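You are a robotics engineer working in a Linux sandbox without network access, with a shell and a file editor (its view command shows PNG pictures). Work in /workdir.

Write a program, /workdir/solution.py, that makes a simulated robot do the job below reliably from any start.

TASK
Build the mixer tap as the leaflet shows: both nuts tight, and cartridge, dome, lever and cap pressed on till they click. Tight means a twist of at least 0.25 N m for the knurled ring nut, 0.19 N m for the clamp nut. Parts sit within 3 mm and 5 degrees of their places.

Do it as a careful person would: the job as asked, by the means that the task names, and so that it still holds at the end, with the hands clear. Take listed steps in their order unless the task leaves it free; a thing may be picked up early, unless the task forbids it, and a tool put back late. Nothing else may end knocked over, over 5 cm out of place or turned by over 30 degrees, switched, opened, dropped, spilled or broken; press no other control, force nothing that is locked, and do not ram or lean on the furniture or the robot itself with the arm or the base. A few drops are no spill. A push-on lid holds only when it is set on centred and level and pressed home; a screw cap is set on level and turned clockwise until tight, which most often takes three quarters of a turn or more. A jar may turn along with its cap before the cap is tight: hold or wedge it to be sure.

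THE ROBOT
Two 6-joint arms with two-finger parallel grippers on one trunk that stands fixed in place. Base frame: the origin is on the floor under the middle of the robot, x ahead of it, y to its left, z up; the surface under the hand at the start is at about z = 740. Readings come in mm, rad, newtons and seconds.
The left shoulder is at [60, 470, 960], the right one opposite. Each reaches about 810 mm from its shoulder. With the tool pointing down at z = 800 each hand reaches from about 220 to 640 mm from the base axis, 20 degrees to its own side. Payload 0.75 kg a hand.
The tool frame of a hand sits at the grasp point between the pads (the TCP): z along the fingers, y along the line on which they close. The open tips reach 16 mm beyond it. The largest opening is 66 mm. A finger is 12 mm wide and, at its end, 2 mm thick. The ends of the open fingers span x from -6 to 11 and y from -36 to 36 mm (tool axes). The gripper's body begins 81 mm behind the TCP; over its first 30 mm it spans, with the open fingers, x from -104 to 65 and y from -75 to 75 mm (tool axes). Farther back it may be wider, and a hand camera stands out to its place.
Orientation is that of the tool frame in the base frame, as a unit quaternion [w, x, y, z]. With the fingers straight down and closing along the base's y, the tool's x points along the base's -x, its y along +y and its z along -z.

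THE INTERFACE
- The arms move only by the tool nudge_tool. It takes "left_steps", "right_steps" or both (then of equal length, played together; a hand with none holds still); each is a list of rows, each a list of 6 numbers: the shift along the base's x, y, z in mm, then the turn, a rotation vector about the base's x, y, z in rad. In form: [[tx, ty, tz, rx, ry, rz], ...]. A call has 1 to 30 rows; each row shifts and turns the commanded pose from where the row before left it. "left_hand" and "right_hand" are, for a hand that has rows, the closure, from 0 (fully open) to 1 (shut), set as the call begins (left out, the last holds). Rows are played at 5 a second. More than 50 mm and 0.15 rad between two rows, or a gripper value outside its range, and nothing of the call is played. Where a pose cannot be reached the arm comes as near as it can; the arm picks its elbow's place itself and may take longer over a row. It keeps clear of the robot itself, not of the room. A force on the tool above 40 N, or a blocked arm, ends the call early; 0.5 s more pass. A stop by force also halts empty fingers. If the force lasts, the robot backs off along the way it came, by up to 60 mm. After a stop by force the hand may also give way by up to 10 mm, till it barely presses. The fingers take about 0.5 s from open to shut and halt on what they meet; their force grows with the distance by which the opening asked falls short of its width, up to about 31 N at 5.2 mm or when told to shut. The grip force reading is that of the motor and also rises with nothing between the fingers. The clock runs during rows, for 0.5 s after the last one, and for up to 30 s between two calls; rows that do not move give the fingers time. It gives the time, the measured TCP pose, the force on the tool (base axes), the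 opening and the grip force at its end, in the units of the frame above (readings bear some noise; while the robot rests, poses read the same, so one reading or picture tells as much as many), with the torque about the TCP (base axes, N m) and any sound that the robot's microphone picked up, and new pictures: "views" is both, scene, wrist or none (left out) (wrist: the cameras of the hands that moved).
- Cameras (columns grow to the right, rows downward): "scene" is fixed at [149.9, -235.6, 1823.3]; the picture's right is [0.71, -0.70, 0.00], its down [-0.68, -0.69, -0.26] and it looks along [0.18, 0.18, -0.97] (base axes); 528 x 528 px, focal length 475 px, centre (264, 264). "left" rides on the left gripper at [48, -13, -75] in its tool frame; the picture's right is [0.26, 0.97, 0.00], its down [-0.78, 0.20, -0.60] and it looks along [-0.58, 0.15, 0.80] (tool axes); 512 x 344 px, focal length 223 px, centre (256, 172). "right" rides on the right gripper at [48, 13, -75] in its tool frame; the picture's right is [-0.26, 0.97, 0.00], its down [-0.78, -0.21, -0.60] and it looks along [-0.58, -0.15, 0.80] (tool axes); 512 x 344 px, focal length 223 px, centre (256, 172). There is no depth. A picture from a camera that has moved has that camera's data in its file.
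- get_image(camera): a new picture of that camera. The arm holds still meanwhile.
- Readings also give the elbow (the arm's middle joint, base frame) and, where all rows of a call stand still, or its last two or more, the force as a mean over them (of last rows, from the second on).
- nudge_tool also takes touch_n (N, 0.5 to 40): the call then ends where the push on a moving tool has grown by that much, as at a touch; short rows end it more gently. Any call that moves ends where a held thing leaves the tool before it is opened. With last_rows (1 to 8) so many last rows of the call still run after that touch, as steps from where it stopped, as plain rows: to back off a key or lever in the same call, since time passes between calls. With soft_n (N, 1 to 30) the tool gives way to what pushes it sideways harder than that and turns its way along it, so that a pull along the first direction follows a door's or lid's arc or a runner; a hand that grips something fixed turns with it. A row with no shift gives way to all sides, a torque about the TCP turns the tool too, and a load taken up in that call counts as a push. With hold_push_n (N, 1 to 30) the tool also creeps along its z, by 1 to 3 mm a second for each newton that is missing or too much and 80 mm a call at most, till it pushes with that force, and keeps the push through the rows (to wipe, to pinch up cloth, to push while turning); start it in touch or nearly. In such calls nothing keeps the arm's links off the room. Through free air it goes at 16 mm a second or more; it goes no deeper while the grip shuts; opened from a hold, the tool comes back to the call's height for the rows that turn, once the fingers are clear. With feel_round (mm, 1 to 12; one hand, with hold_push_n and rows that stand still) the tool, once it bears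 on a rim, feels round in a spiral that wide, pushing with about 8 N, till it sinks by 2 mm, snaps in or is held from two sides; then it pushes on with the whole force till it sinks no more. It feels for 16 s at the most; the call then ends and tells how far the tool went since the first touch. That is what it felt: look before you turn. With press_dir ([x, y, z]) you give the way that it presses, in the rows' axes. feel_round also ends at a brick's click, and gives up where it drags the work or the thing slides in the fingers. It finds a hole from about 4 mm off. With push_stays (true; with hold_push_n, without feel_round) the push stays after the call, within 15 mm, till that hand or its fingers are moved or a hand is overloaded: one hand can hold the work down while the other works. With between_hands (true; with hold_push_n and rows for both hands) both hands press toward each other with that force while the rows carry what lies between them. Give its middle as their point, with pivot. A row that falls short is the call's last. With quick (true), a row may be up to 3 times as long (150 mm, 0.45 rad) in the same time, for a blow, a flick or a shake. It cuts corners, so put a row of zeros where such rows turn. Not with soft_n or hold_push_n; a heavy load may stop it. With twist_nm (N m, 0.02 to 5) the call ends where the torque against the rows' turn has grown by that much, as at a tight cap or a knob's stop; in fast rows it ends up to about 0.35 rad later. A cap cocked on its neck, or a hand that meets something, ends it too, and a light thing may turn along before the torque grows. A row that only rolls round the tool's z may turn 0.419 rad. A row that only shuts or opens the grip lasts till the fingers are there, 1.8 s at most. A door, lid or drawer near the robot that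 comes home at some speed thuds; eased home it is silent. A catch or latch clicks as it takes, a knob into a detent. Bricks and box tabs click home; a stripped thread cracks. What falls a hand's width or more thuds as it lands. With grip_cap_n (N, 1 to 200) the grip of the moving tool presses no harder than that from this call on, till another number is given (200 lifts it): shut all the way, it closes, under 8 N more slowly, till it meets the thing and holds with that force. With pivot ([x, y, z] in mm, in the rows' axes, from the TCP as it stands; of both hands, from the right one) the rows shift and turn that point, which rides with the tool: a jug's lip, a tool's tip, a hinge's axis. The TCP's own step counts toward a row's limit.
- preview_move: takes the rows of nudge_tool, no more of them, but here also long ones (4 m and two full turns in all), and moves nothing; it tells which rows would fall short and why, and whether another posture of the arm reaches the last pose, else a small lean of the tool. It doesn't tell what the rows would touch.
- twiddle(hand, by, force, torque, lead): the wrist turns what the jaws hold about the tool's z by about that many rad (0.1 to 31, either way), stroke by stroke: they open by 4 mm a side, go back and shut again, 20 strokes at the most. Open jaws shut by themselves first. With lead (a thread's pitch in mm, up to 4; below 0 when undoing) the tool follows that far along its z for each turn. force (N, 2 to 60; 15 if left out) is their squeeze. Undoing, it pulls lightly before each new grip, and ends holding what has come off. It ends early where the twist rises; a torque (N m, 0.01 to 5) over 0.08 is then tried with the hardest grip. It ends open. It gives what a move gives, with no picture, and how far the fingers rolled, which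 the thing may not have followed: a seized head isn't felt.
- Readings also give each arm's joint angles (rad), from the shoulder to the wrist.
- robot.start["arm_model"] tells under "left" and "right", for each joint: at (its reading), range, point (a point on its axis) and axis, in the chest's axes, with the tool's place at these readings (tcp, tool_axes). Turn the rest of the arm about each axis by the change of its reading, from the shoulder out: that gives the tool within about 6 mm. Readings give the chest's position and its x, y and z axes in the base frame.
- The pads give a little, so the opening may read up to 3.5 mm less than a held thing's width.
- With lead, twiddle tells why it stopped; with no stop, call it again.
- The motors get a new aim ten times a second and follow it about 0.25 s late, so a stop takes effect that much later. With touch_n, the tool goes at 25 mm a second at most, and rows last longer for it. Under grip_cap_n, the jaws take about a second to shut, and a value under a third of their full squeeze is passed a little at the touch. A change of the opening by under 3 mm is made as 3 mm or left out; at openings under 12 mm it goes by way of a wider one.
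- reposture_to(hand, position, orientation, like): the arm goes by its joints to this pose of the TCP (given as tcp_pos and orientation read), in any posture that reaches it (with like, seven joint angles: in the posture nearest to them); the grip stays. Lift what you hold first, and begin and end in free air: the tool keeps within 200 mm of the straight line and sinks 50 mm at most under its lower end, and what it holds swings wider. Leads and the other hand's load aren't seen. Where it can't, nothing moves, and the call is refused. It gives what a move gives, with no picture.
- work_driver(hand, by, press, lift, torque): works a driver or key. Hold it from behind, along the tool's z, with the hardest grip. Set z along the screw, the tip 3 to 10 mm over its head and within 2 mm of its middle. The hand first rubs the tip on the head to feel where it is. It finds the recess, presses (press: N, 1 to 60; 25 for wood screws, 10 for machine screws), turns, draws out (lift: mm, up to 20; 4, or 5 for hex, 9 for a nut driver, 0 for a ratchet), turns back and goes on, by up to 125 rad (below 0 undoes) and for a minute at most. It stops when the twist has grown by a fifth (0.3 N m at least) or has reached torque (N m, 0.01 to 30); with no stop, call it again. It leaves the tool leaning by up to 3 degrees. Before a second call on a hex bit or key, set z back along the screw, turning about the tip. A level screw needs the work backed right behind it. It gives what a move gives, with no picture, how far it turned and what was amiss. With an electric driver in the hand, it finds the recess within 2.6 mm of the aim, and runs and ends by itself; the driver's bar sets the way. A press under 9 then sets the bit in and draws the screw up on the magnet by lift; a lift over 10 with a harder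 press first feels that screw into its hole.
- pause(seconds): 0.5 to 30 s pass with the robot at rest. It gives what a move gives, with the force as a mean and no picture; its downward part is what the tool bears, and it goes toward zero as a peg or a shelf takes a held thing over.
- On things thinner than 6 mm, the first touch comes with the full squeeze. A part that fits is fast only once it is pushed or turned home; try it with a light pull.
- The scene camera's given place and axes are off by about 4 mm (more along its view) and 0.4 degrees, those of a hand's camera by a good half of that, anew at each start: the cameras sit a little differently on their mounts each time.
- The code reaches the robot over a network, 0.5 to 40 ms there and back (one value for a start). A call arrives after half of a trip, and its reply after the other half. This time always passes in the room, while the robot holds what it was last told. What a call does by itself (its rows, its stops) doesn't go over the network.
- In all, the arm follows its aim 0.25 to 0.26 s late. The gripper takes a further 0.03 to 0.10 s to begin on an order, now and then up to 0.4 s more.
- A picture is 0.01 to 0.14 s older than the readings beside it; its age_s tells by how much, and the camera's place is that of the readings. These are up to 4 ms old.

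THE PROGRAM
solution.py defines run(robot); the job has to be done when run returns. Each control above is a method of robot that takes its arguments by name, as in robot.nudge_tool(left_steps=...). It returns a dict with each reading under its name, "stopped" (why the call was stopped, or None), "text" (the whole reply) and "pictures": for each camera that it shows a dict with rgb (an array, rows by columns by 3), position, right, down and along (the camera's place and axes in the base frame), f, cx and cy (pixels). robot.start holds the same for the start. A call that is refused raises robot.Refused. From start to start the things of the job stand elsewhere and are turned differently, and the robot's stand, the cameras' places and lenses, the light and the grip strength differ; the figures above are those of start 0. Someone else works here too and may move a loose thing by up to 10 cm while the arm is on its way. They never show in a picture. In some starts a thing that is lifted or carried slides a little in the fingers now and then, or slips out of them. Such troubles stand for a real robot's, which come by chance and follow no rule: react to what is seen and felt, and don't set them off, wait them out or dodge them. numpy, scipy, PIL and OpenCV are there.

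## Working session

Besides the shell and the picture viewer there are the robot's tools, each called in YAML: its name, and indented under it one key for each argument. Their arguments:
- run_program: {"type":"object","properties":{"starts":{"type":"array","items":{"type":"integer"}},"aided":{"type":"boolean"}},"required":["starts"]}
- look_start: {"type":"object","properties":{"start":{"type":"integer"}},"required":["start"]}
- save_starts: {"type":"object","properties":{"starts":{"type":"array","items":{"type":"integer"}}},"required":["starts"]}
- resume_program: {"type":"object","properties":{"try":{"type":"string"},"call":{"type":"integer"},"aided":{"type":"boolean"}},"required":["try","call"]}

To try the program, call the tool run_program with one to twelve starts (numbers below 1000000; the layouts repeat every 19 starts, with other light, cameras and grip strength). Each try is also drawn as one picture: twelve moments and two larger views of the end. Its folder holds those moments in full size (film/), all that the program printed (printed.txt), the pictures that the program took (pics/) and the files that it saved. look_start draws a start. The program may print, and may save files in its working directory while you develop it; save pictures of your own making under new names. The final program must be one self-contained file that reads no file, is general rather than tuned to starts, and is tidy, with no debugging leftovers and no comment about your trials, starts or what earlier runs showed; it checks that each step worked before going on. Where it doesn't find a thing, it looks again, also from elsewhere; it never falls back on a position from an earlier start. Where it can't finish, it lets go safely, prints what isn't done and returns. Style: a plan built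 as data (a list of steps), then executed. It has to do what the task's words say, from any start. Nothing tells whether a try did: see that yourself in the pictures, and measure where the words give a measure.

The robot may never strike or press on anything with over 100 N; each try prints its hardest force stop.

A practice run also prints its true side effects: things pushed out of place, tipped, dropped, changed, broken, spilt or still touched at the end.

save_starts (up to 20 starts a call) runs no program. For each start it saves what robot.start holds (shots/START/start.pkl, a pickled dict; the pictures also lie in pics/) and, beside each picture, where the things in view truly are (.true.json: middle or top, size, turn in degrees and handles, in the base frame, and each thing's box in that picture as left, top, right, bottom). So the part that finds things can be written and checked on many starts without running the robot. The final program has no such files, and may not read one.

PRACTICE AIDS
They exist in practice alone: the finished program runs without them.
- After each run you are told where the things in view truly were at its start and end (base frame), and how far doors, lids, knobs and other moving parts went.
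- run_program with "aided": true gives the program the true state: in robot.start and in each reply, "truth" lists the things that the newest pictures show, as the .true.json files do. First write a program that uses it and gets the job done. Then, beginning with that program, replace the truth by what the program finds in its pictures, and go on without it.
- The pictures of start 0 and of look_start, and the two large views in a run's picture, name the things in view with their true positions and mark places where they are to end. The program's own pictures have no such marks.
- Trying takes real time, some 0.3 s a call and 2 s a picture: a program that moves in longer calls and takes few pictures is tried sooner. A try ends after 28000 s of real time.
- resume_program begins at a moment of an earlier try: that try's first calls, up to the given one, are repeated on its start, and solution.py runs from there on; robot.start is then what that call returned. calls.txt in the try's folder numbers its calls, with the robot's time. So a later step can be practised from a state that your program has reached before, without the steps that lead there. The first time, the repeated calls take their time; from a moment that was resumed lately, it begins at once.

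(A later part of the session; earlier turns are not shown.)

```bash
cd /workdir/runs/062_start236; ls pics | grep png | tail -14 | tr '\n' ' '; cat /workdir/dev/p.py; sed -n 1,400p /workdir/src/l_build.py
```

```text
574_right.png 577_right.png 579_right.png 591_right.png 600_right.png 612_right.png 632_right.png 643_right.png 657_right.png 666_right.png 682_right.png 693_right.png 708_right.png 717_right.png """p.py run n n n: montage of a try's own pictures -> /tmp/a.png"""
import sys,glob,cv2,json; sys.path.insert(0,'/workdir/dev')
from mont import mont
run=glob.glob('/workdir/runs/'+sys.argv[1].replace('_','_start'))[0]; ims,lab=[],[]
for n in sys.argv[2:]:
    f=glob.glob('%s/pics/%03d_*.png'%(run,int(n)))[0]; ims.append(cv2.resize(cv2.imread(f)[::-1,::-1,::-1],(384,258),interpolation=cv2.INTER_AREA)); lab.append('%s %s'%(n,[round(x) for x in json.load(open(f[:-3]+'json'))['position']]))
mont(ims,4,labels=lab)


# ---------------------------------------------------------------- building the tap

@dataclass(eq=False)
class Step:
    """One step of the plan. Heights are those of the part's foot over the body's foot (mm)."""
    title: str
    action: object
    part: str = None
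    entry: float = 0    # where it first meets the tap
    catch: float = 0    # how far it goes without force
    seat: float = 0     # where it belongs
    yaw: float = 0      # how far to the left of the front it is to point (degrees)
    aside: float = 0    # how far beside the tap it is looked at in the hand, if it would not show against it
    remedy: tuple = ()  # the steps to take if it fails, before it is tried again


def assembled(fittings):
    return functools.reduce(lambda tap, step: joined(tap, step.part, step.seat), fittings, SHAPES["body"])


class Fitter(Bench):
    PITCH = 1.5                 # of both nuts' threads (mm)
    ENOUGH, TIGHT = 0.3, 0.45   # the least twist that a nut must be felt to take, and the twist aimed at (N m)
    HOVER = 18                  # how far over the tap a part is brought
    # How choosy to be about a pick, from most to least: slack in its cost, margin to other things, reach to spare.
    DEMANDS = ((11, 4, 8), (50, 4, 8), (50, 1, 1))

    def __init__(self, robot, plan):
        super().__init__(robot)
        self.fittings, self.fitted = [step for step in plan if step.entry], []
        self.finished = assembled(self.fittings)
        self.turned, self.drag, self.leeway = 0, 0.2, 2.0

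    def seat(self, height):
        return self.body.pose @ Pose(Z * height)

    def fitting(self, name):
        return next(step for step in self.fittings if step.part == name)

    def attach(self, step, thing):
        self.loose.remove(thing)
        self.fittings.remove(step)
        self.fitted.append(step)
        self.body.shape = assembled(self.fitted)

    # ---- getting a part to where it can be taken to the tap

    def look_at_all(self, _):
        self.find_board()
        self.survey([step.part for step in self.fittings])

    def mounts(self, step):
        """For each arm and kind of grasp that suits for putting a part on the tap: the cost, and the best grasp of that kind."""
        options = {}
        for arm, (kind, variants) in itertools.product(self.arms, grasps(step.part).items()):
            for grasp in variants if kind[0] == 0 and abs(kind[1]) <= 35 else ():
                high, low = (self.seat(height) @ grasp.tool for height in (step.entry + self.HOVER, max(step.catch, 50)))
                poses = [high, low] + [self.hooked(high)] * (step.action is Fitter.drop_on)
                if arm.spare(high) > 12 and all(map(arm.reaches, poses)) and clears(self.fixed, low, 66):
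                    droop = abs(grasp.tool.R[1, 1]) * abs(SHAPES[step.part].centre[0]) / 3
                    poor_view = max(0, grasp.lean) / 2 + 10 * max(0, -grasp.tool.R[0, 0]) * (step.part == "lever")
                    cost = abs(grasp.lean) + abs(math.degrees(arm.angles(high)[5])) / 30 + droop + poor_view
                    if cost < options.get((arm, kind), [np.inf])[0]:
                        options[arm, kind] = cost, grasp
        if not options:
            raise Trouble("the tap is out of reach")
        return options

    def ready(self, thing, relief, mounts, spare):
        """The picks, with their whole cost, by which a part can go straight from where it stands onto the tap."""
        if angle(thing.pose.z, Z) < 3 or angle(thing.pose.z, Z) < 15 and lies_flat(thing):
            for (arm, kind), (extra, _) in mounts.items():
                for cost, _, grasp in self.picks(arm, thing, relief, [kind], spare):
                    yield cost + extra, arm, grasp

    def later(self, thing, margin):
        """The relief around a part as it will be when the tap is complete."""
        return self.relief(thing, margin).plus([Thing("tap", self.finished, self.body.pose)], margin)

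    def shifts(self, thing, stances_, relief, good, margin, spare):
        """Ways to set a part down in one of the stances, at a place that is `good`: part, arm, grasp, tool, pose."""
        picks = [pick for arm in self.arms for pick in self.picks(arm, thing, self.relief(thing, margin), grasps(thing.name), spare)]
        return ((thing, *way) for stance in stances_ for way in self.ways_down(thing, picks, stance, relief, good))

    def first_shifts(self, thing, relief, good):
        """Ways to begin a series of shifts that brings a part to a `good` place, those of the shortest series first."""
        every = [(0, arm, variants[0]) for arm in self.arms for variants in grasps(thing.name).values()]
        tilt, stances_ = angle(thing.pose.z, Z), ["upright"]
        for _ in range(3):
            useful = {(arm, grasp.kind) for stance in stances_
                      for arm, grasp, *_ in self.ways_down(thing, every, stance, relief, good, rooms=[2], most=250)}
            stances_ = list(stances(thing.name))[:1 if tilt < 15 else 4 if tilt > 120 else 2 + (thing.name in POINTED)]
            stances_ = [stance for stance in stances_ if thing.name not in RINGS or "on its" not in stance]     # a ring would roll

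            def good(there, useful=useful):
                return any(any(self.picks(arm, there, relief, [kind], 18)) for arm, kind in useful)

            for _, margin, spare in self.DEMANDS[1:]:
                yield from self.shifts(thing, stances_, relief, good, margin, spare)

    def moves(self, step, things, around):
        """What could be done next for a step, best first: part, arm, grasp and, unless it is ready, how to set it down."""
        options = self.mounts(step)
        least = max(17, min(cost for cost, _ in options.values()))
        for caution in (5, 0):
            reliefs = {thing: around(thing, 7 - caution).widened(caution) for thing in things}
            for slack, margin, spare in self.DEMANDS:
                mounts = {key: option for key, option in options.items() if option[0] < least + slack}
                picks = [(*pick, thing) for thing in things for pick in self.ready(thing, around(thing, margin), mounts, spare)]
                yield from ((thing, arm, grasp) for _, arm, grasp, thing in sorted(picks, key=lambda pick: pick[0]))
                aims = {thing: lambda there, relief=relief: any(self.ready(there, relief, mounts, 18)) for thing, relief in reliefs.items()}
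                for thing in things:
                    yield from self.shifts(thing, ["upright"], reliefs[thing], aims[thing], margin, spare)
            for thing in things:
                yield from self.first_shifts(thing, reliefs[thing], aims[thing])

    def prepare(self, step, around):
        """Shifts a part till it is ready to be fitted, given the relief `around` it. Returns the pick: arm, part, grasp."""
        for _ in range(8):
            self.seek_lost()
            things = [thing for thing in self.loose if thing.name == step.part] or self.search(step.part)
            if not things:
                raise Trouble(f"the {step.part} is not in sight")
            things = [thing for thing in things if norm((thing.centre - self.body.pose.p)[:2]) < 30] or things    # first clear the tap
            if not (move := next(self.moves(step, things, around), None)):
                self.lose(things[0], things[0].centre)
                raise Trouble(f"there is no way to take hold of the {step.part}")
            thing, arm, grasp, *way_down = move
            if not way_down:
                return arm, thing, grasp
            if self.pick(arm, thing, grasp):
                self.set_down(arm, *way_down)
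        raise Trouble(f"the {step.part} could not be set ready")

    def stand_up(self, step):
        if any(thing.name == step.part and angle(thing.pose.z, Z) > 10 for thing in self.loose):
            self.prepare(self.fitting(step.part), self.later)

    def make_room(self, step):
        """Moves the parts that the spout would put out of reach."""
        way = Relief(self.board.pose).plus([Thing(step.part, SHAPES[step.part], self.seat(0))], 75)
        for thing in list(self.loose):
            if thing.name != step.part and way.at(thing.centre) > TABLE_Z:
                self.prepare(self.fitting(thing.name), self.later)

    # ---- looking at what is on the tap

    def find_on_tap(self, step, pictures, least):
        """Seeks a part anywhere along the tap, level or askew. Returns its pose in the body's frame, or None."""
        shape, options = SHAPES[step.part], []
        tap = Thing("body", assembled(other for other in self.fitted if other.part != step.part), self.body.pose)
        if step.part in POINTED:
            turns = [about(Z, yaw) for yaw in sorted(np.arange(-180, 180, 2.5), key=abs)]
        else:
            turns = [np.eye(3)] + [about(about(Z, yaw) @ X, tilt) for yaw in range(0, 360, 30) for tilt in (14, 28, 42)]
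        heights = np.arange(step.seat, max(step.entry + 9, step.seat + 1), 2.5)
        poses = [self.seat(height) @ Pose(R[:, 2] * [7, 7, 0], R) for height in heights for R in turns]
        for k in [0, *np.argsort(-sharpness(shape, poses, pictures, 2.0))[:5]]:
            thing, level = Thing(step.part, shape, poses[k]), not k or step.part in POINTED
            share = fit(thing, pictures, (1, 1, 1, 1, 1, 5) if level else (2, 2, 2, 4, 4, 4), (5, 4, 3, 2), [tap])
            options.append((share + 0.08 * (not k), thing))
        share, thing = max(options, key=lambda option: option[0])
        NOTE("on tap?", step.part, share, self.body.pose.inv(thing.pose.p), angle(thing.pose.z, Z), bearing((self.body.pose.inv @ thing.pose).R[:, 0]), pic=(pictures[0], [thing, tap]))
        return self.body.pose.inv @ thing.pose if share > least else None

    def fell_on(self, step):
        """Whether a part that left the fingers over the tap has slid to its place. If it hangs higher, it counts as loose."""
        place = self.last_seen.get(step.part)
        if place is None or norm((place - self.body.pose.p)[:2]) > 60:
            return False
        least = 0.5 if step.part in COLOURS else 0.4 if step.part in POINTED else 0.25
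        if least < 0.3 and self.search(step.part):      # a chrome ring hardly shows on the tap: first rule out the bench
            return False
        pictures = self.find_body()
        pose = (self.find_on_tap(step, pictures, least)
                or self.find_on_tap(step, pictures + self.look_round(self.body.pose.p, ((0, 5),)), least))
        if pose is None:
            return False
        self.last_seen.pop(step.part, None)
        self.loose.append(Thing(step.part, SHAPES[step.part], self.body.pose @ pose))
        if step.action is not Fitter.drop_on and (pose.p[2] > step.catch + 3.5 or angle(pose.z, Z) > 8):
            return False
        self.attach(step, self.loose[-1])
        return True

    # ---- putting a part on

    def bring(self, step):
        """Fetches a part and holds it over the tap. Returns the arm, and the tool's pose for each height of the part."""
        for _ in range(4):
            arm, thing, grasp = self.prepare(step, self.relief)
            if self.pick(arm, thing, grasp):
                break
        else:
            raise Trouble(f"the {step.part} could not be picked up")
        load = arm.load
        spin = self.mounts(step)[arm, grasp.kind][1].tool @ grasp.tool.inv

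        def at(height):
            return self.seat(height) @ spin @ load.pose.inv

        aside = Y * math.copysign(step.aside, arm.linkage.shoulder[1])
        for again in (False, True):
            self.travel(arm, arm.drawn_in(at(step.entry + self.HOVER).shifted(aside), 3))
            picture = arm.look()
            self.see_load(arm, picture)
            if self.see_body([picture]) or again:
                break
            self.find_body()
        if not arm.reaches(at(step.entry + 7), 1):
            raise Trouble(f"the {step.part} sits askew in the fingers")
        arm.move(at(step.entry + 7), 5)
        arm.settle(at(step.entry + 7), 0.7, load.pose.p, height=0.25)
        NOTE("over", arm.hand, grasp.kind, slant(arm.pose), where(self, arm))
        return arm, at

    def height(self, arm):
        """Of the foot of the part in the hand."""
        if not self.holds(arm):
            raise Trouble(f"the {arm.load.thing.name} has slipped out of the {arm.hand} hand")
        return self.body.pose.inv(arm.pose(arm.load.pose.p))[2]

    @staticmethod
    def bear_down(arm, goal, force, tip):
        command = arm.bearing_on(goal, -Z * force, tip)
        arm.send(list(np.linspace(arm.command, command, 4)[1:]) + [command] * 2)

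    def lead_down(self, arm, at, goal):
        """Lowers the part in the hand onto the tap; where it catches, bears on it and feels round. Returns the height reached."""
        tip = arm.load.pose.p
        while self.height(arm) > goal + 2.5 and not self.clicked:
            before = self.height(arm)
            arm.follow(arm.line(at(max(goal - 2, before - 11)), 3), free=False)
            NOTE("lower", where(self, arm), arm.force)
            if before - 4 > self.height(arm) > max(goal + 2.5, before - 6.5) and not self.clicked:
                arm.wiggle(1, 2.5, tip)     # a ring that hangs on one side must come free before it tips in the fingers
                NOTE("early wiggle", where(self, arm), arm.force)
            for force, first, last in ((9, 1, 3), (12, 2, 4), (15, 3, 6), (20, 1, 4)):
                if self.height(arm) < max(goal + 2.5, before - 4) or self.clicked:
                    break
                self.bear_down(arm, at(self.height(arm)), force, tip)
                if self.height(arm) > max(goal + 2.5, before - 4) and not self.clicked:
                    arm.wiggle(first, last, tip)
                NOTE("wiggle", force, where(self, arm), arm.force)
            if self.height(arm) > max(goal + 2.5, before - 4):
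                break
        return self.height(arm)

    def leave_on(self, arm, step):
        """Lets go of a part on the tap and lifts the hand clear of it."""
        thing, rise = arm.load.thing, step.entry + self.HOVER - self.height(arm)
        self.let_go(arm, arm.drawn_in(arm.pose.shifted(Z * rise), 3))
        return thing

    def outward(self, tool):
        """The way from the tap's axis to a tool that holds a ring by its wall."""
        return tool.R[:, 1] * np.sign((tool.p - self.body.pose.p) @ tool.R[:, 1])

    def hooked(self, tool, tip=10):
        """That tool, tipped so that the ring's far side hangs low."""
        return tool.turned(about(np.cross(self.outward(tool), Z), tip), tool(Z * TIP)).shifted(self.outward(tool) * 1.2)

    def drop_on(self, step):
        """The soft seal is held by its wall, hooked over the tube and let fall; the next ring takes it along if it hangs."""
        arm, at = self.bring(step)
        thing, aside = arm.load.thing, self.outward(at(0)) * 3
        tip = next((tip for tip in range(10, 0, -2) if arm.reaches(self.hooked(at(step.entry + 13), tip), 4)), 0)
        high, low = (self.hooked(at(height), tip) for height in (step.entry + 13, step.catch))
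        arm.move(high, 4)
        arm.settle(high, 0.7, arm.load.pose.p, height=0.25)
        arm.follow(arm.line(low, 2.5), free=False)
        NOTE("hooked", where(self, arm), arm.force)
        arm.load = None
        self.lose(thing, self.body.pose.p)
        arm.follow(arm.line(low.shifted(aside), 2), free=False, closure=1 - 11 / 66)
        arm.send([arm.command] * 2)
        arm.follow(arm.line(high.shifted(aside + Z * 5), 5))
        arm.open(66)
        if not self.fell_on(step):
            raise Trouble("the seal has fallen off the tap")

    def slip_on(self, step):
        """Leads a part down as far as the hand can follow, and lets it slide the rest."""
        arm, at = self.bring(step)
        relief = self.fixed.plus([self.body])
        goal = next((height for height in np.arange(step.catch, step.entry + 9)
                     if clears(relief, at(height).shifted(Z * 1.5), arm.load.grasp.pinch.opening)), None)
        if goal is None:
            raise Trouble(f"the {step.part} sits askew in the fingers")
        if self.lead_down(arm, at, goal) > goal + 3:
            raise Trouble(f"the {step.part} does not go on")
        self.attach(step, self.leave_on(arm, step))

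    def heading(self, step):
        """How far to the left of the front the spout or the lever points."""
        pictures = self.find_body()
        pose = (self.find_on_tap(step, pictures, 0.38)
                or self.find_on_tap(step, pictures + self.look_round(self.body.pose([-90, 0, 0])), 0.3))
        if pose is None:
            raise Trouble(f"the {step.part} is not seen on the tap")
        return bearing(pose.R[:, 0])

    def check_heading(self, step):
        if abs(self.heading(step)) > self.leeway:
            self.leeway += 0.8
            raise Trouble(f"the {step.part} has turned along with its nut")

    def point(self, step):
        """Swivels the spout or the lever, by its far end, till it points to the front."""
        for leeway in (0.8, 1.1, 1.5, 2):
            yaw = self.heading(step)
            if abs(yaw - step.yaw) < leeway:
                return
            tools = [self.seat(step.seat) @ Pose(R=about(Z, k)) @ HANDLES[step.part] for k in steps(yaw, step.yaw, 2)]
            arm = self.nearest(tools[0].p)
            if not all(arm.reaches(tool, 3) for tool in tools):
                raise Trouble(f"the {step.part} points out of reach")
            self.travel(arm, arm.drawn_in(backed(tools[0], 42)))
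            self.approach(arm, tools[0])
            arm.shut()
            arm.follow([arm.angles(tool) for tool in tools], free=False)
            arm.settle(tools[-1], 1.0, Z * 8, 3, height=0.1)
            NOTE("pointed", arm.opening, arm.pose.p - tools[-1].p, arm.force)
            self.back_off(arm)
        raise Trouble(f"the {step.part} does not stay pointing to the front")

    @staticmethod
    def back_off(arm):
        arm.relax()
        arm.open(66)
        arm.move(arm.drawn_in(arm.pose.shifted(Z * 50), 3), 8)

    # ---- the parts that click

    @property
    def clicked(self):
        return any(arm.clicked for arm in self.arms)

    def press_on(self, step):
        """Leads a part on and presses it, through the grip, till it clicks."""
        arm, at = self.bring(step)
        if self.lead_down(arm, at, step.catch) > step.catch + 4 and not self.clicked:
            raise Trouble(f"the {step.part} does not go on")
        for force in range(8, 33, 6):
            if not self.clicked:
                self.bear_down(arm, at(max(self.height(arm) - 1, step.seat)), force, arm.load.pose.p)
                NOTE("press", force, where(self, arm), arm.force)
        self.attach(step, self.leave_on(arm, step))

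    def press_home(self, step):
        """If a part has not clicked yet, presses on its top with the finger tips."""
        if self.clicked:
            return
        if step.part in POINTED:
            self.point(step)
        else:
            self.find_body()
        top, arm = TOPS[step.part], self.nearest(self.body.pose.p)
        tools = (Pose(self.seat(step.seat).p) @ top.tool(arm.azimuth(self.body.pose.p), lean) for lean in range(0, 60, 5))
        if not (tool := next((tool for tool in tools if arm.reaches(tool.shifted(Z * 30), 10)), None)):
            raise Trouble("the tap is out of reach")
        self.travel(arm, tool.shifted(Z * 30))
        arm.open(top.width)
        self.approach(arm, tool.shifted(Z * (step.catch - step.seat + 3)))
        for force in range(12, 37, 6):
            if not self.clicked:
                self.bear_down(arm, tool, force, Z * TIP)
                NOTE("top press", force, arm.pose.p - tool.p, arm.force)
        arm.relax()
        arm.move(tool.shifted(Z * 30), 8)
        arm.open(66)
        if not self.clicked:
            raise Trouble(f"the {step.part} does not click")

    # ---- the nuts

    def start_nut(self, step):
        """Sets a nut on its thread and, bearing on it, gives it a first turn."""
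        arm, at = self.bring(step)
        if self.lead_down(arm, at, step.catch) > step.catch + 8:
            raise Trouble(f"the {step.part} does not go on")
        turns = self.turns(arm, at(step.catch - 3), range(0, -181, -6))
        if turns:
            arm.follow([arm.angles(pose) for pose in turns], free=False, twist_nm=0.35)
        NOTE("started", len(turns) * 6, where(self, arm), arm.force)
        if self.height(arm) > step.catch + 3.5:
            raise Trouble(f"the {step.part} does not reach its thread")
        self.attach(step, self.leave_on(arm, step))
        self.turned = len(turns) * 6

    def turns(self, arm, tool, degrees, spare=10):
        """A tool's pose turned about the tap by each of the angles, for as long as the arm can follow."""
        poses = []
        for pose in (tool.turned(about(Z, k), self.body.pose.p) for k in degrees):
            jump = poses and abs(arm.angles(pose) - arm.angles(poses[-1])).max() > 1
            if jump or not (arm.reaches(pose, spare) and clears(self.fixed, pose, 66)):
                break
            poses.append(pose)
```

```bash
cd /workdir; export OMP_NUM_THREADS=1 OPENBLAS_NUM_THREADS=1; python3 dev/p.py 062_236 612 632 643 657 682 693 708 717; sed -n 400,560p /workdir/src/l_build.py
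```

```text
            poses.append(pose)
        return poses

    def stroke(self, step, arm):
        """The tool's poses, 6 degrees apart, for a long clockwise stroke on a nut. A nearly straight arm is less exact."""
        height, options = max(step.seat, step.catch - self.turned / 360 * self.PITCH), []
        for lean, spare in itertools.product(range(0, 36, 5), (19, 10)):
            tool = Pose(self.seat(height + 1.5).p) @ PINCHES[step.part][0].tool(arm.azimuth(self.body.pose.p), lean)
            poses = self.turns(arm, tool, range(0, 145, 6), spare)[::-1] + self.turns(arm, tool, range(0, -145, -6), spare)[1:]
            options.append(((len(poses) > 4) * (min(len(poses), 19) - lean / 8 + spare), poses))
        poses = max(options, key=lambda option: option[0])[1]
        if len(poses) < 5:
            raise Trouble("the tap is out of reach")
        return poses

    def reach_for_nut(self, step):
        """Brings an open hand down round a nut. Returns the arm."""
        self.find_body()
        arm = self.nearest(self.body.pose.p)
        poses = self.stroke(step, arm)
        self.travel(arm, arm.drawn_in(poses[len(poses) // 2].shifted(Z * 50)))
        self.see_body([arm.look()])
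        poses = self.stroke(step, arm)
        self.approach(arm, poses[len(poses) // 2])
        return arm

    @staticmethod
    def grip_nut(step, arm, poses):
        """Swings the open hand back to the start of a stroke, and shuts it. Returns the stroke's angles."""
        now = min(range(len(poses)), key=lambda k: poses[k].gap(arm.pose)[1])
        arm.go([arm.angles(pose) for pose in poses[now::-2] + poses[:1]])
        arm.settle(poses[0], 0.9, Z * 12, 7, height=0.6)
        arm.check_place(poses[0], 3.5)
        arm.shut()
        if abs(arm.opening - PINCHES[step.part][0].width) > 3.5:
            raise Trouble(f"the fingers closed to {arm.opening:.0f} mm on the {step.part}")
        return [arm.angles(pose) for pose in poses]

    def tighten(self, step):
        """Turns a nut stroke by stroke till it is tight."""
        arm, expected = self.reach_for_nut(step), (step.catch - step.seat) / self.PITCH * 360
        while self.turned < 2 * expected:
            if self.turn_nut(arm, self.grip_nut(step, arm, self.stroke(step, arm))):
                self.back_off(arm)
                if self.turned < 0.55 * expected:
                    raise Trouble(f"the {step.part} jams on its thread")
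                return
            arm.relax()
            arm.open(66)
            self.see_body([arm.look()])
        raise Trouble(f"the {step.part} does not get tight")

    def slacken(self, step):
        arm = self.reach_for_nut(step)
        path = self.grip_nut(step, arm, self.stroke(step, arm)[::-1])[:10]
        arm.follow(path, free=False)
        self.turned -= 6 * len(path)
        self.back_off(arm)

    def twist(self, arm):
        """The twist on a nut, from the torque reading and from how far the springy wrist lags."""
        lag = (arm.command - arm.q - arm.play.lead(arm.q, 1))[5]
        return (arm.torque[2] - self.drag + lag * Play.STIFFNESS[5] / 1000 / -arm.pose.z[2]) / 2

    def turn_nut(self, arm, path):
        """Turns the nut in the fingers along a path; from where it resists, in half steps. Returns whether it is tight."""
        path = [q for a, b in zip(path, path[1:]) for q in (a, (a + b) / 2)] + path[-1:]
        k, last, twists = 0, len(path) - 1, [0]
        while k < last and max(twists) < self.ENOUGH:
            if arm.follow(path[:k:-2][::-1], free=False, twist_nm=0.25):
                k, twists = max(k, min(range(last + 1), key=lambda k: abs(path[k][5] - arm.q[5]))), [0]
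                while k < last and len(twists) < 7 and max(twists) < self.TIGHT:
                    k += 1
                    arm.follow([path[k]] * 3, free=False)
                    twists.append(self.twist(arm))
                    NOTE("careful", self.turned + k * 3, "twist", twists[-1], arm.torque[2], arm.force)
            else:
                k, self.drag = last, np.clip(arm.torque[2], 0.1, 0.3)
                NOTE("turn", self.turned + k * 3, "slant", slant(arm.pose), "twist", self.twist(arm), arm.torque[2], arm.force)
        self.turned += 3 * k
        return max(twists) >= self.ENOUGH

    # ---- the run of a step, mishaps, and the end

    def do(self, step, again):
        if again:
            self.recover()
        if step.entry:
            if not again:
                self.turned = 0
                for arm in self.arms:
                    arm.clicked = False
            if self.fell_on(step):
                return
        self.seek_lost()
        step.action(self, step)

    def recover(self):
        """Frees the hands: puts down what they hold, and draws them back."""
        for arm in self.arms:
            arm.relax()
            if arm.load and self.holds(arm):
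                self.put_aside(arm)
                continue
            if arm.load:
                self.lose(arm.load.thing, arm.pose.p)
                arm.load = None
            arm.open(min(66, arm.opening + 12))
            if arm.pose.p[2] < 950:
                arm.follow(arm.line(arm.drawn_in(arm.pose.shifted(Z * 45), 3), 8))
            arm.open(66)

    def put_aside(self, arm):
        thing = arm.load.thing
        thing.pose = arm.pose @ arm.load.pose
        for stance in stances(thing.name):
            for _, _, tool, rest in self.ways_down(thing, [(0, arm, arm.load.grasp)], stance, self.relief(thing, 7), lambda there: True):
                return self.set_down(arm, tool, rest)
        raise Trouble(f"there is no room for the {thing.name}")

    def stand_back(self, _):
        for arm in self.arms:
            self.park(arm)


# ---------------------------------------------------------------- the plan

TIGHTEN_RING_NUT = Step("tighten the ring nut", Fitter.tighten, "ring nut", catch=105.5, seat=101)
POINT_SPOUT_AGAIN = (
    Step("slacken the ring nut", Fitter.slacken, "ring nut", catch=105.5, seat=101),
    Step("point the spout to the front", Fitter.point, "spout", seat=38, yaw=1),
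    TIGHTEN_RING_NUT)
PLAN = [
    Step("find the parts", Fitter.look_at_all),
    Step("stand the cartridge up, so that it cannot roll", Fitter.stand_up, "cartridge"),
    Step("fit the base seal", Fitter.drop_on, "base seal", entry=128, catch=122, seat=14),
    Step("fit the base ring", Fitter.slip_on, "base ring", entry=128, catch=19, seat=19),
    Step("fit the lower slide ring", Fitter.slip_on, "slide ring", entry=128, catch=31, seat=31),
    Step("make room for the spout", Fitter.make_room, "spout"),
    Step("fit the spout", Fitter.slip_on, "spout", entry=128, catch=38, seat=38),
    Step("fit the upper slide ring", Fitter.slip_on, "slide ring", entry=128, catch=94, seat=94),
    Step("start the ring nut", Fitter.start_nut, "ring nut", entry=128, catch=105.5, seat=101),
    Step("point the spout to the front", Fitter.point, "spout", seat=38, yaw=2.6),     # the nut drags it back
    TIGHTEN_RING_NUT,
    Step("check the spout's heading", Fitter.check_heading, "spout", seat=38, remedy=POINT_SPOUT_AGAIN),
    Step("set the cartridge in", Fitter.press_on, "cartridge", entry=128, catch=107.5, seat=97.3),
    Step("click the cartridge home", Fitter.press_home, "cartridge", catch=107.5, seat=97.3),
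    Step("start the clamp nut", Fitter.start_nut, "clamp nut", entry=166, catch=120.5, seat=116),
    Step("tighten the clamp nut", Fitter.tighten, "clamp nut", catch=120.5, seat=116),
    Step("fit the limiter ring", Fitter.slip_on, "limiter ring", entry=166, catch=137, seat=137),
    Step("set the dome on", Fitter.press_on, "dome", entry=166, catch=115, seat=114),
    Step("click the dome home", Fitter.press_home, "dome", catch=115, seat=114),
    Step("set the lever on", Fitter.press_on, "lever", entry=166, catch=153.3, seat=152),
    Step("click the lever home", Fitter.press_home, "lever", catch=153.3, seat=152),
    Step("set the cap on", Fitter.press_on, "cap", entry=179, catch=175, seat=174, aside=45),
    Step("click the cap home", Fitter.press_home, "cap", catch=175, seat=174),
    Step("take the hands away", Fitter.stand_back),
]
GIVE_UP = Step("free the hands", Fitter.stand_back)
ATTEMPTS = 6
```

View /tmp/a.png

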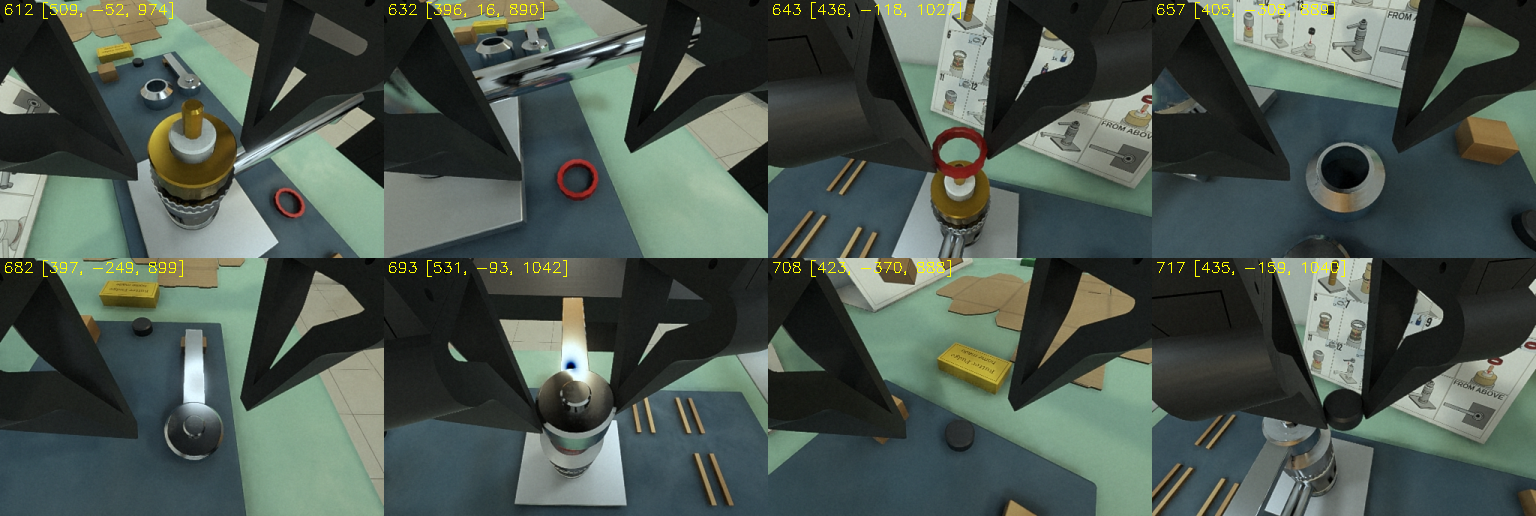

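```bash
cd /workdir; sed -n 1,260p src/k_bench.py; ls runs/062_start236/pics | grep png | head -30 | tr '\n' ' '; head -30 runs/062_start236/calls.txt
```

```text
# ---------------------------------------------------------------- the bench: what is where, and moving over it

# Views of the whole workplace by the left arm (the right arm's are mirrored): aim on the board, bearing, lean.
SURVEY = ((0, 170, 0, -10), (130, 190, 35, 0), (0, 320, 40, -10), (-30, 290, 90, -10), (120, 250, -10, 0), (-130, 290, 0, -25),
          (0, 200, -90, -10), (-120, 90, -60, -20), (-170, 0, -85, -10), (25, 0, -45, 0), (-60, -100, -70, 10))


@dataclass(eq=False)
class Load:
    thing: Thing
    grasp: Grasp
    pose: Pose      # of the part, in the tool frame


class Bench:
    def __init__(self, robot):
        self.robot = robot
        self.arms = [Arm(robot, hand) for hand in HANDS]
        self.arms[0].fellow, self.arms[1].fellow = self.arms[::-1]
        self.board = self.body = None       # the body's shape grows with each part that is fitted
        self.loose, self.last_seen = [], {}
        self.bad_places = []                # where a part could not be taken up or set down

    @property
    def known(self):
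        return [self.board, self.body] + self.loose

    @property
    def ground(self):
        return self.bare.plus([Thing("body", SHAPES["body"], self.body.pose)])

    def relief(self, without=None, margin=4):
        return self.fixed.plus([thing for thing in self.known[1:] if thing is not without], margin)

    # ---- moving

    def park(self, arm):
        rest = Pose([250, math.copysign(450, arm.linkage.shoulder[1]), 1050], DOWN)
        if arm.pose.gap(rest)[0] > 40:
            if self.board is None:
                arm.go(arm.sweep(rest))
            else:
                self.travel(arm, rest, park=False)

    @staticmethod
    def bulk(arm):
        """Points on the gripper and on what it holds, in the tool frame."""
        points = gripper(round(arm.opening))[0][::2]
        return np.r_[points, arm.load.pose(arm.load.thing.shape.surface(8))] if arm.load else points

    def way(self, arm, goal):
        """The angles along a way to a pose in the open that stays as low as what is under it allows."""
        points, relief = self.bulk(arm), self.relief(arm.load and arm.load.thing, 14)
        direct = arm.sweep(goal, 0.5)
        lifts, count = np.zeros(len(direct)), np.arange(len(direct))
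        falls = 11 * np.maximum(0, abs(count - count[:, None]) - 1)
        for _ in range(8):
            path = [arm.raised(q, lift) for q, lift in zip(direct, lifts)]
            lack = np.array([relief.lift(arm.pose_at(q)(points)) + 14 for q in path])
            if lack.max() <= 0:
                break
            lifts = np.maximum(lifts, (np.where(lack > 0, lifts + lack + 3, 0) - falls).max(1))
        up, down = ([arm.raised(direct[end], lift) for lift in np.arange(lifts[end], 0, -11)] for end in (0, -1))
        return up[::-1], path[1:], down[1:] + direct[-1:]

    def travel(self, arm, goal, park=True):
        """Takes the tool to a pose in the open; at half the pace if it holds something."""
        if park:
            self.park(arm.fellow)
        legs = [leg[::-1][::1 if arm.load else 2][::-1] for leg in self.way(arm, goal)]
        arm.go([q for leg in legs for q in leg + leg[-1:]])
        arm.check_place(arm.pose_at(legs[-1][-1]), 30)

    # ---- looking

    def view(self, arm, aim, yaw, lean=-10, height=260):
        """A picture of a place, from above. Returns none if the arm cannot get there."""
        relief = self.relief(arm.load and arm.load.thing, 20)
        for lean, lift in itertools.product(range(lean, 45, 5), (0, 40, 80)):
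            R = facing(yaw, lean)
            ray = R @ about(Y, -20) @ Z
            tool = Pose(aim + ray * (height + lift) / ray[2] - R @ [48, 0, -75], R)
            if arm.reaches(tool, 15) and relief.lift(tool(self.bulk(arm))) < -22:
                self.travel(arm, tool)
                return [arm.look()]
        return []

    def look_over(self, arm):
        side = np.sign(arm.linkage.shoulder[1])
        return sum((self.view(arm, self.board.pose([x, y * side, 0]), yaw * side, lean) for x, y, yaw, lean in SURVEY), [])

    def nearest(self, place):
        """The arm that is busy with a part, or else the one that is nearer to a place."""
        return min(self.arms, key=lambda arm: (arm.load is None, norm(place - arm.linkage.shoulder)))

    def look_round(self, place, views=((-50, -10), (0, 5), (50, -10), (0, -20))):
        arm, aim = self.nearest(place), np.r_[place[:2], BOARD_Z]
        return sum((self.view(arm, aim, arm.azimuth(aim) + turn_by, lean) for turn_by, lean in views), [])

    def find_board(self):
        """Finds the board from the scene camera. Till more is known, keeps well clear of all on it and behind it."""
        for arm in self.arms:
            self.park(arm)
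        board = Thing("board", BOARD, Pose([430, 0, BOARD_Z]))
        scene = Picture(self.robot.get_image(camera="scene")["pictures"]["scene"])
        if seek(board, [scene], grid(steps(-200, 200, 8), steps(-280, 280, 10), [0]), range(-30, 31, 3), 2.0) < 0.3:
            raise Trouble("the board is not in sight")
        self.board, self.body = board, Thing("body", SHAPES["body"], board.pose @ Pose([25, 0, 0]))
        self.bare = bare_ground(board.pose)
        behind = board.pose.inv(self.bare.places)[..., 0] - 135
        self.fixed = Relief(board.pose, np.float32(np.clip(TABLE_Z + behind * LEAFLET_SLOPE, 885, 1020)))

    def survey(self, names):
        """Looks over everything with both hands' cameras, calibrates the arms on the board, and finds the parts."""
        pictures = []
        for arm in self.arms:
            views, things = self.look_over(arm), [self.board, self.body]
            rough_calibration(arm.calibration, views, things)
            calibrate(arm.calibration, views, things, [], (16, 12, 8, 6))
            share = calibrate(arm.calibration, views, things[:1], things[1:], (4, 3, 2, 2))
            NOTE("calibrated", arm.hand, len(views), share, np.degrees(arm.calibration.values[:6]), arm.calibration.values[6:9], self.body.pose.p)
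            if share < 0.45:
                arm.calibration.values[:] = 0
                raise Trouble(f"the {arm.hand} camera's pictures do not fit the board")
            arm.gains = white_balance(views, self.board)
            for picture in views:
                picture.balance(arm.gains)
                picture.mask_fingers(picture.tool, arm.opening)
            pictures += views
        haze = Haze(pictures, self.ground)
        leaflet, table = find_leaflet(haze), find_table(haze)
        aside = abs(self.board.pose.inv(self.bare.places)[..., 1])
        self.table = table * (widened(leaflet, 3) < TABLE_Z + 1) * (aside < 430)
        self.loose = find_parts(names, pictures, haze, self.table * (haze.ground.heights < 800), self.known[:2])
        parts = Relief(self.board.pose).plus(self.loose, 14).heights > TABLE_Z
        clutter = (haze.shares[BARE, :6].max(0) < 0.3) & ~parts & (widened(self.bare.heights, 8) < BOARD_Z)
        clutter = widened(widened(clutter * np.uint8(table | (aside > 380)), -4), 8) * 21 + (1 - table) * 2 + 60 * (aside > HIGH[1] - 4)
        trunk = TRUNK_Z * (self.bare.places[..., 0] < TRUNK_X + max(arm.calibration.values[6] for arm in self.arms))
        self.fixed = Relief(self.board.pose, np.float32(np.max([self.bare.heights, widened(leaflet, 6), TABLE_Z + clutter, trunk], axis=0)))
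        NOTE("found", survey=(self, pictures, haze))

    def lose(self, thing, place):
        self.loose.remove(thing)
        self.last_seen[thing.name] = place

    def search(self, name):
        """Looks for a part again: where it was, then everywhere, then on the plate. Returns it in a list, or none."""
        near = self.last_seen.pop(name, None)
        for everywhere in (False, True)[near is None:]:
            pictures = sum((self.look_over(arm) for arm in self.arms), []) if everywhere else self.look_round(near)
            if pictures:
                haze = Haze(pictures, self.ground)
                free = self.table * (haze.ground.heights < 800)
                if not everywhere:
                    free = free * (norm((self.bare.places - near)[..., :2]) < 190)
                found = find_parts([name], pictures, haze, free, self.known)
                self.loose += found
                NOTE("searched", name, everywhere, [(t.centre, angle(t.pose.z, Z)) for t in found], survey=(self, pictures, haze))
                if found:
                    return found
        pictures = self.look_round(self.body.pose.p)
        found = find_on_plate(name, pictures, self.ground, self.known) if pictures else []
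        self.loose += found
        NOTE("searched the plate", name, [(t.centre, angle(t.pose.z, Z)) for t in found])
        return found

    def seek_lost(self):
        for name in list(self.last_seen):
            self.search(name)

    def see_again(self, thing, picture):
        """Corrects a loose part's pose from a close picture. Returns whether it is still about there."""
        seen = Thing(thing.name, thing.shape, thing.pose)
        spread = (3, 3, 0.1, 0.05, 0.05, 3) if lies_flat(thing) else (2, 2, 1, 1.5, 1.5, 2)
        share = fit(seen, [picture], spread, (9, 6, 4, 3, 2), [other for other in self.known if other is not thing])
        NOTE("see", thing.name, share, seen.pose.p - thing.pose.p, np.degrees(turn_of(seen.pose.R @ thing.pose.R.T)), pic=(picture, [seen]))
        if share > 0.27:
            thing.pose = right_way_up(seen, picture)
        else:
            self.lose(thing, thing.centre)
        return share > 0.27

    def see_body(self, pictures):
        """Corrects the tap's pose; its yaw only if the plate shows. Returns whether it is still about there."""
        seen, loads = Thing("body", self.body.shape, self.body.pose), [arm.load.thing for arm in self.arms if arm.load]
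        outlines = [picture.expect(seen, loads) for picture in pictures]
        plate = sum(weights[norm((points - seen.pose.p)[:, :2]) > 50].sum() for points, *_, weights, _ in outlines)
        share = fit(seen, pictures, (4, 4, 0.01, 0.001, 0.001, 3 if plate > 30 else 0.01), (7, 4, 3, 2), loads)
        NOTE("body", share, "plate", plate, seen.pose.p - self.body.pose.p, bearing(seen.pose.R[:, 0]), pic=(pictures[0], [seen]))
        if share > 0.3:
            self.body.pose = seen.pose
        return share > 0.3

    def find_body(self):
        """Takes a good look at the tap, and seeks it round about if it has moved. Returns the pictures."""
        pictures = []
        for views in (((-40, -10), (40, -10)), ((0, -20), (-80, -10), (80, -10))):
            pictures += self.look_round(self.body.pose([-30, 0, 0]), views)
            if pictures and self.see_body(pictures):
                return pictures
            seen = Thing("body", self.body.shape, self.body.pose)
            if pictures and seek(seen, pictures, grid(steps(-110, 110, 5), steps(-110, 110, 5), [0]), range(-44, 45, 4), 3.0) > 0.38:
                NOTE("sought body", seen.pose.p - self.body.pose.p, bearing(seen.pose.R[:, 0]), pic=(pictures[0], [seen]))
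                self.body.pose = seen.pose
                return pictures
        raise Trouble("the tap is not in sight")

    @staticmethod
    def holds(arm):
        width = arm.load.grasp.pinch.width
        return abs(arm.opening - width) < min(3.5, width * 0.6)

    def see_load(self, arm, picture):
        """Checks that the part is still in the hand, and sees how it sits there."""
        load = arm.load
        if not self.holds(arm):
            raise Trouble(f"the {load.thing.name} has slipped out of the {arm.hand} hand")
        load.thing.pose = picture.tool @ load.pose
        seen = Thing(load.thing.name, load.thing.shape, load.thing.pose)
        share = fit_in_hand(seen, picture, load.grasp.pinch.aside > 0, [self.body])
        NOTE("load", seen.name, arm.opening, share, (picture.tool.inv @ seen.pose).p - load.pose.p, np.degrees(turn_of(seen.pose.R @ load.thing.pose.R.T)) @ picture.tool.R, pic=(picture, [seen]))
        if share > 0.35:
            load.thing.pose, load.pose = seen.pose, picture.tool.inv @ seen.pose

    # ---- picking up and setting down

    @staticmethod
    def picks(arm, thing, relief, kinds, spare=8):
        """The grasps of these kinds with which an arm can take a part where it lies, each with its cost."""
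        if norm(thing.centre - arm.linkage.shoulder) > 830:
            return
        for grasp in (grasp for kind in kinds for grasp in grasps(thing.name)[kind]):
            if thing.pose.R[2] @ grasp.tool.z > -0.55:
                continue
            tool, opening = thing.pose @ grasp.tool, grasp.pinch.opening
            if any(np.all(np.less(tool.gap(other), (30, 18))) for other in thing.shunned):
                continue
            if (arm.spare(tool) > spare and all(clears(relief, backed(tool, back), opening) for back in (0, 20, 42))
                    and clears(relief, backed(tool, 42), 66) and arm.reaches(tool, spare) and arm.reaches(backed(tool, 42), 0)):
                cramped = sum(not clears(relief, tool.shifted(5 * way), opening) for way in (X, -X, Y, -Y))
                roll, stretched = abs(math.degrees(arm.angles(tool)[5])), max(0, 18 - arm.spare(tool)) * 0.8
                awkward = 0.5 * slant(tool) + 40 * abs(tool.R[2, 1]) + max(0, roll - 60) / 15
                yield grasp.pinch.toll + awkward + 3 * cramped + stretched, arm, grasp

    def pick(self, arm, thing, grasp):
        """Takes a part up. Returns False, with the hand empty, if it no longer lies where it did."""
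        before, opening = thing.pose, grasp.pinch.opening
        NOTE("pick", arm.hand, thing.name, grasp.kind, thing.centre, "tilt", angle(thing.pose.z, Z), "slant", slant(thing.pose @ grasp.tool))
        arm.open(66)
        with noting(thing.shunned, before @ grasp.tool), noting(self.bad_places, thing.centre):
            self.travel(arm, backed(before @ grasp.tool, 42))
            if not self.see_again(thing, arm.look()):
                return False
            tool = thing.pose @ grasp.tool
            if thing.pose.gap(before)[0] > 7 or not arm.reaches(tool, -1):
                return False
            arm.open(opening)
            self.approach(arm, tool)
000_left.png 000_right.png 000_scene.png 004_scene.png 007_scene.png 010_scene.png 013_scene.png 016_scene.png 019_scene.png 022_left.png 024_left.png 027_left.png 029_left.png 032_left.png 035_left.png 037_left.png 040_left.png 042_left.png 045_left.png 049_right.png 052_right.png 054_right.png 057_right.png 059_right.png 062_right.png 065_right.png 067_right.png 070_right.png 072_right.png 075_right.png 1 4.0 s nudge_tool
2 7.3 s nudge_tool
3 7.3 s get_image
4 10.1 s nudge_tool
5 11.1 s nudge_tool
6 11.1 s get_image
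7 13.8 s nudge_tool
8 14.7 s nudge_tool
9 14.7 s get_image
10 17.5 s nudge_tool
11 18.4 s nudge_tool
12 18.4 s get_image
13 21.2 s nudge_tool
14 22.1 s nudge_tool
15 22.1 s get_image
16 25.1 s nudge_tool
17 26.0 s nudge_tool
18 26.0 s get_image
19 33.3 s nudge_tool
20 34.0 s nudge_tool
21 37.1 s nudge_tool
22 37.9 s nudge_tool
23 40.8 s nudge_tool
24 41.5 s nudge_tool
25 45.7 s nudge_tool
26 46.4 s nudge_tool
27 49.1 s nudge_tool
28 49.8 s nudge_tool
29 53.6 s nudge_tool
30 54.3 s nudge_tool
```

```bash
cd /workdir; sed -n 1,128p src/i_find.py
```

```text
# ---------------------------------------------------------------- finding things

PALE, BLACK, WHITE, SCARLET, YELLOW, AZURE, BARE, EVERY = range(8)
COLOURS = {"base seal": BLACK, "cap": BLACK, "slide ring": WHITE, "limiter ring": SCARLET, "clamp nut": YELLOW, "cartridge": AZURE}
BOARD_COLOUR = np.array([75, 78, 82])
LEAFLET_FOOT = np.array([(0, y, 0) for y in np.linspace(-210, 210, 40)])
LEAFLET_SLOPE = 2.1     # the steepest that it stands


def seek(thing, pictures, shifts, yaws, blur):
    """Tries the outline of a thing that stands level at all shifts and yaws, and fits it. Returns the share that is seen."""
    start, options = thing.pose, []
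    for yaw in yaws:
        thing.pose, scores = start.turned(about(Z, yaw)), np.zeros(len(shifts))
        for picture in pictures:
            points, _, normals, _, weights, rows = (values[::4] for values in picture.expect(thing))
            rise = picture.rise(blur, picture.project(points + shifts[:, None]), normals, thing.shape.wires[rows, 12:15])
            scores += np.clip(rise * 8 * blur, 0, 1) @ weights
        options.append((scores.max(), thing.pose.shifted(shifts[scores.argmax()])))
    thing.pose = max(options, key=lambda option: option[0])[1]
    return fit(thing, pictures, ON_A_SURFACE, (8, 5, 3, 2))


def tones(colours):
    """Redness, blueness and lightness."""
    red, green, blue = np.moveaxis(np.log(colours + 4), -1, 0)
    return np.stack([red - green, blue - green, green], -1)


def white_balance(pictures, board):
    """The gains that give the board its standard colour, whatever the light and the camera's cast."""
    points = board.pose(grid(steps(-95, 95, 10), steps(-330, 330, 10), [0]))
    colours = np.concatenate([p.sample(p.project(points), p.rgb)[p.shows(p.project(points))] for p in pictures])
    return BOARD_COLOUR / np.exp(np.median(np.log(colours + 0.5) - np.log(colours + 0.5)[:, 1:2], 0)) / np.median(colours[:, 1])


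class Haze:
    """For each point in the space over the table: the share of the pictures that show each colour there."""

    LAYER, LAYERS = 6.0, 15

    def __init__(self, pictures, ground):
        self.ground, (rows, columns) = ground, Relief.SIZE
        votes = np.zeros((2, self.LAYERS, rows, columns, 4), np.float32)
        for picture in pictures:
            red, blue, light = np.moveaxis(tones(picture.image) - np.float32(tones(BOARD_COLOUR)), -1, 0)
            grey = (red > 0.075) & (red < 0.32) & (blue > -0.4)
            masks = np.stack([(red > 0.075) & (red < 0.6) & (blue > -0.7), grey & (light < 0.2), grey & (light > 0.65), red > 0.7,
                              (blue < -0.7) & (red < 0.7), blue > 0.15, (red < 0.075) & (abs(blue + 0.1) < 0.25), red < 9], -1)
            rays = unit(np.c_[grid(*map(np.arange, red.shape))[:, ::-1] - picture.centre, np.full(red.size, picture.f)])
            weight = np.clip(-rays @ picture.camera.R[2] - 0.45, 0, 1).reshape(red.shape) * widened(picture.free, -12)
            masks = masks * np.float32(weight[..., None] * (250 / (picture.camera.p[2] - TABLE_Z)) ** 2)
            halves = [np.ascontiguousarray(half) for half in np.split(masks, 2, -1)]
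            lens = np.array([[picture.f, 0, picture.centre[0]], [0, picture.f, picture.centre[1]], Z]) @ picture.camera.R.T
            for layer in range(self.LAYERS):
                first = ground.board([*LOW + Relief.CELL / 2, TABLE_Z - BOARD_Z + layer * self.LAYER]) - picture.camera.p
                plane = lens @ np.c_[ground.board.R[:, 1::-1] * Relief.CELL, first]
                ahead = np.uint8(plane[2, 0] * np.arange(columns) + plane[2, 1] * np.arange(rows)[:, None] > -plane[2, 2])
                for total, half in zip(votes, halves):
                    seen = cv2.warpPerspective(half, plane, (columns, rows), flags=cv2.WARP_INVERSE_MAP | cv2.INTER_NEAREST)
                    cv2.add(total[layer], seen, total[layer], ahead)
        votes[1, ..., 3] += 0.01
        self.shares = np.empty((EVERY, self.LAYERS, rows, columns), np.float32)
        for colour, shares in enumerate(self.shares):
            shares[:] = votes[colour // 4, ..., colour % 4] / votes[1, ..., 3]
        self.shares[PALE] *= TABLE_Z + self.LAYER * np.arange(self.LAYERS)[:, None, None] > ground.heights - 2

    def voxels(self, points):
        layers = np.clip(np.rint((points[..., 2] - TABLE_Z) / self.LAYER), 0, self.LAYERS - 1).astype(np.int32)
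        return layers * np.int32(Relief.SIZE.prod()) + self.ground.cells(points)

    def contrast(self, colour, points, ways, across=((-2.5, 4),)):
        """How much more of a colour there is inside an outline than outside."""
        inside, outside = (sum(self.shares[colour].take(self.voxels(points + k * ways)) for k in side) for side in zip(*across))
        return (inside - outside).mean(-1) / len(across)

    def rate(self, colour, shape, wires, poses):
        origins, axes = np.array([pose.p for pose in poses]), np.array([pose.R.T for pose in poses])
        points, ways, _ = outline(wires, axes[:, :, 2] * 400 + shape.centre)
        return self.contrast(colour, points @ axes + origins[:, None], ways @ axes, ((-1.5, 2), (-3.5, 5)))

    def scan(self, colour, points, ways, places):
        """The mean contrast of an outline about the origin, when it is put at each of the places."""
        origin, shares = self.ground.board([1, 1, TABLE_Z - BOARD_Z]), self.shares[colour]
        inside, outside = (self.voxels(origin + points + k * ways) - self.voxels(origin) for k in (-2.5, 4))
        voxels = self.voxels(places)[:, None]
        return (shares.take(voxels + inside, mode="clip") - shares.take(voxels + outside, mode="clip")).mean(1)


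def find_leaflet(haze):
    """The leaflet's foot, a pale straight edge behind the board. Returns the heights of the leaflet."""
    ground, options = haze.ground, []
    places = ground.board(grid(steps(105, 250, 3), steps(-200, 200, 8), [TABLE_Z - BOARD_Z]))
    ends = np.array([(x, y, 1.7 * x) for x in (5, 10, 15, 20) for y in (-210, 210)])
    points, ways = np.r_[LEAFLET_FOOT, ends], np.r_[LEAFLET_FOOT * 0 - X, unit(ends * Y)] * 1.5
    for yaw in np.arange(-24, 24.1, 1.5):
        R = ground.board.R @ about(Z, yaw)
        scores = haze.contrast(PALE, points @ R.T + places[:, None], ways @ R.T)
        options.append((scores.max(), Pose(places[scores.argmax()], R)))
    score, foot = max(options, key=lambda option: option[0])
    local = foot.inv(ground.places)
    return np.float32(TABLE_Z + np.clip(local[..., 0] * LEAFLET_SLOPE, 0, 280) * (abs(local[..., 1]) < 220) * (score > 0.15))


def find_table(haze):
    """Which cells lie over the table."""
    bare = widened(widened(np.uint8(haze.shares[BARE, 1] > 0.7), -10), 10)
    patches = cv2.findContours(bare, cv2.RETR_EXTERNAL, cv2.CHAIN_APPROX_SIMPLE)[0]
    patches = [patch for patch in patches if cv2.contourArea(patch) > 1000 and LOW[0] + patch[:, 0, 1].max() * Relief.CELL > 0]
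    if not patches:
        raise Trouble("the table is not in sight")
    hull = cv2.convexHull(np.concatenate(patches))
    return widened(cv2.fillConvexPoly(np.zeros_like(bare), hull, 1), -8)


def skyline(shape, axes, colour, count=48):
    """The numbers of some wires that show from above and border on the colour."""
    eye = axes.T @ Z * 400 + shape.centre
    points, ways, shown = outline(shape.wires, eye)
    beside = Shape.beside(shape.wires, points, ways)
    shown &= (colour == PALE) | np.all(shape.wires[:, 12:15] == shape.wires[0, 12:15], 1)
    rows = np.flatnonzero(shown & ~shape.hides(beside, eye) & (shape.depth(beside + 3.5 * ways) < 0))
    lengths = np.cumsum(shape.wires[rows, 17])
    return rows[np.searchsorted(lengths, np.linspace(0, lengths[-1], count, endpoint=False))]
```

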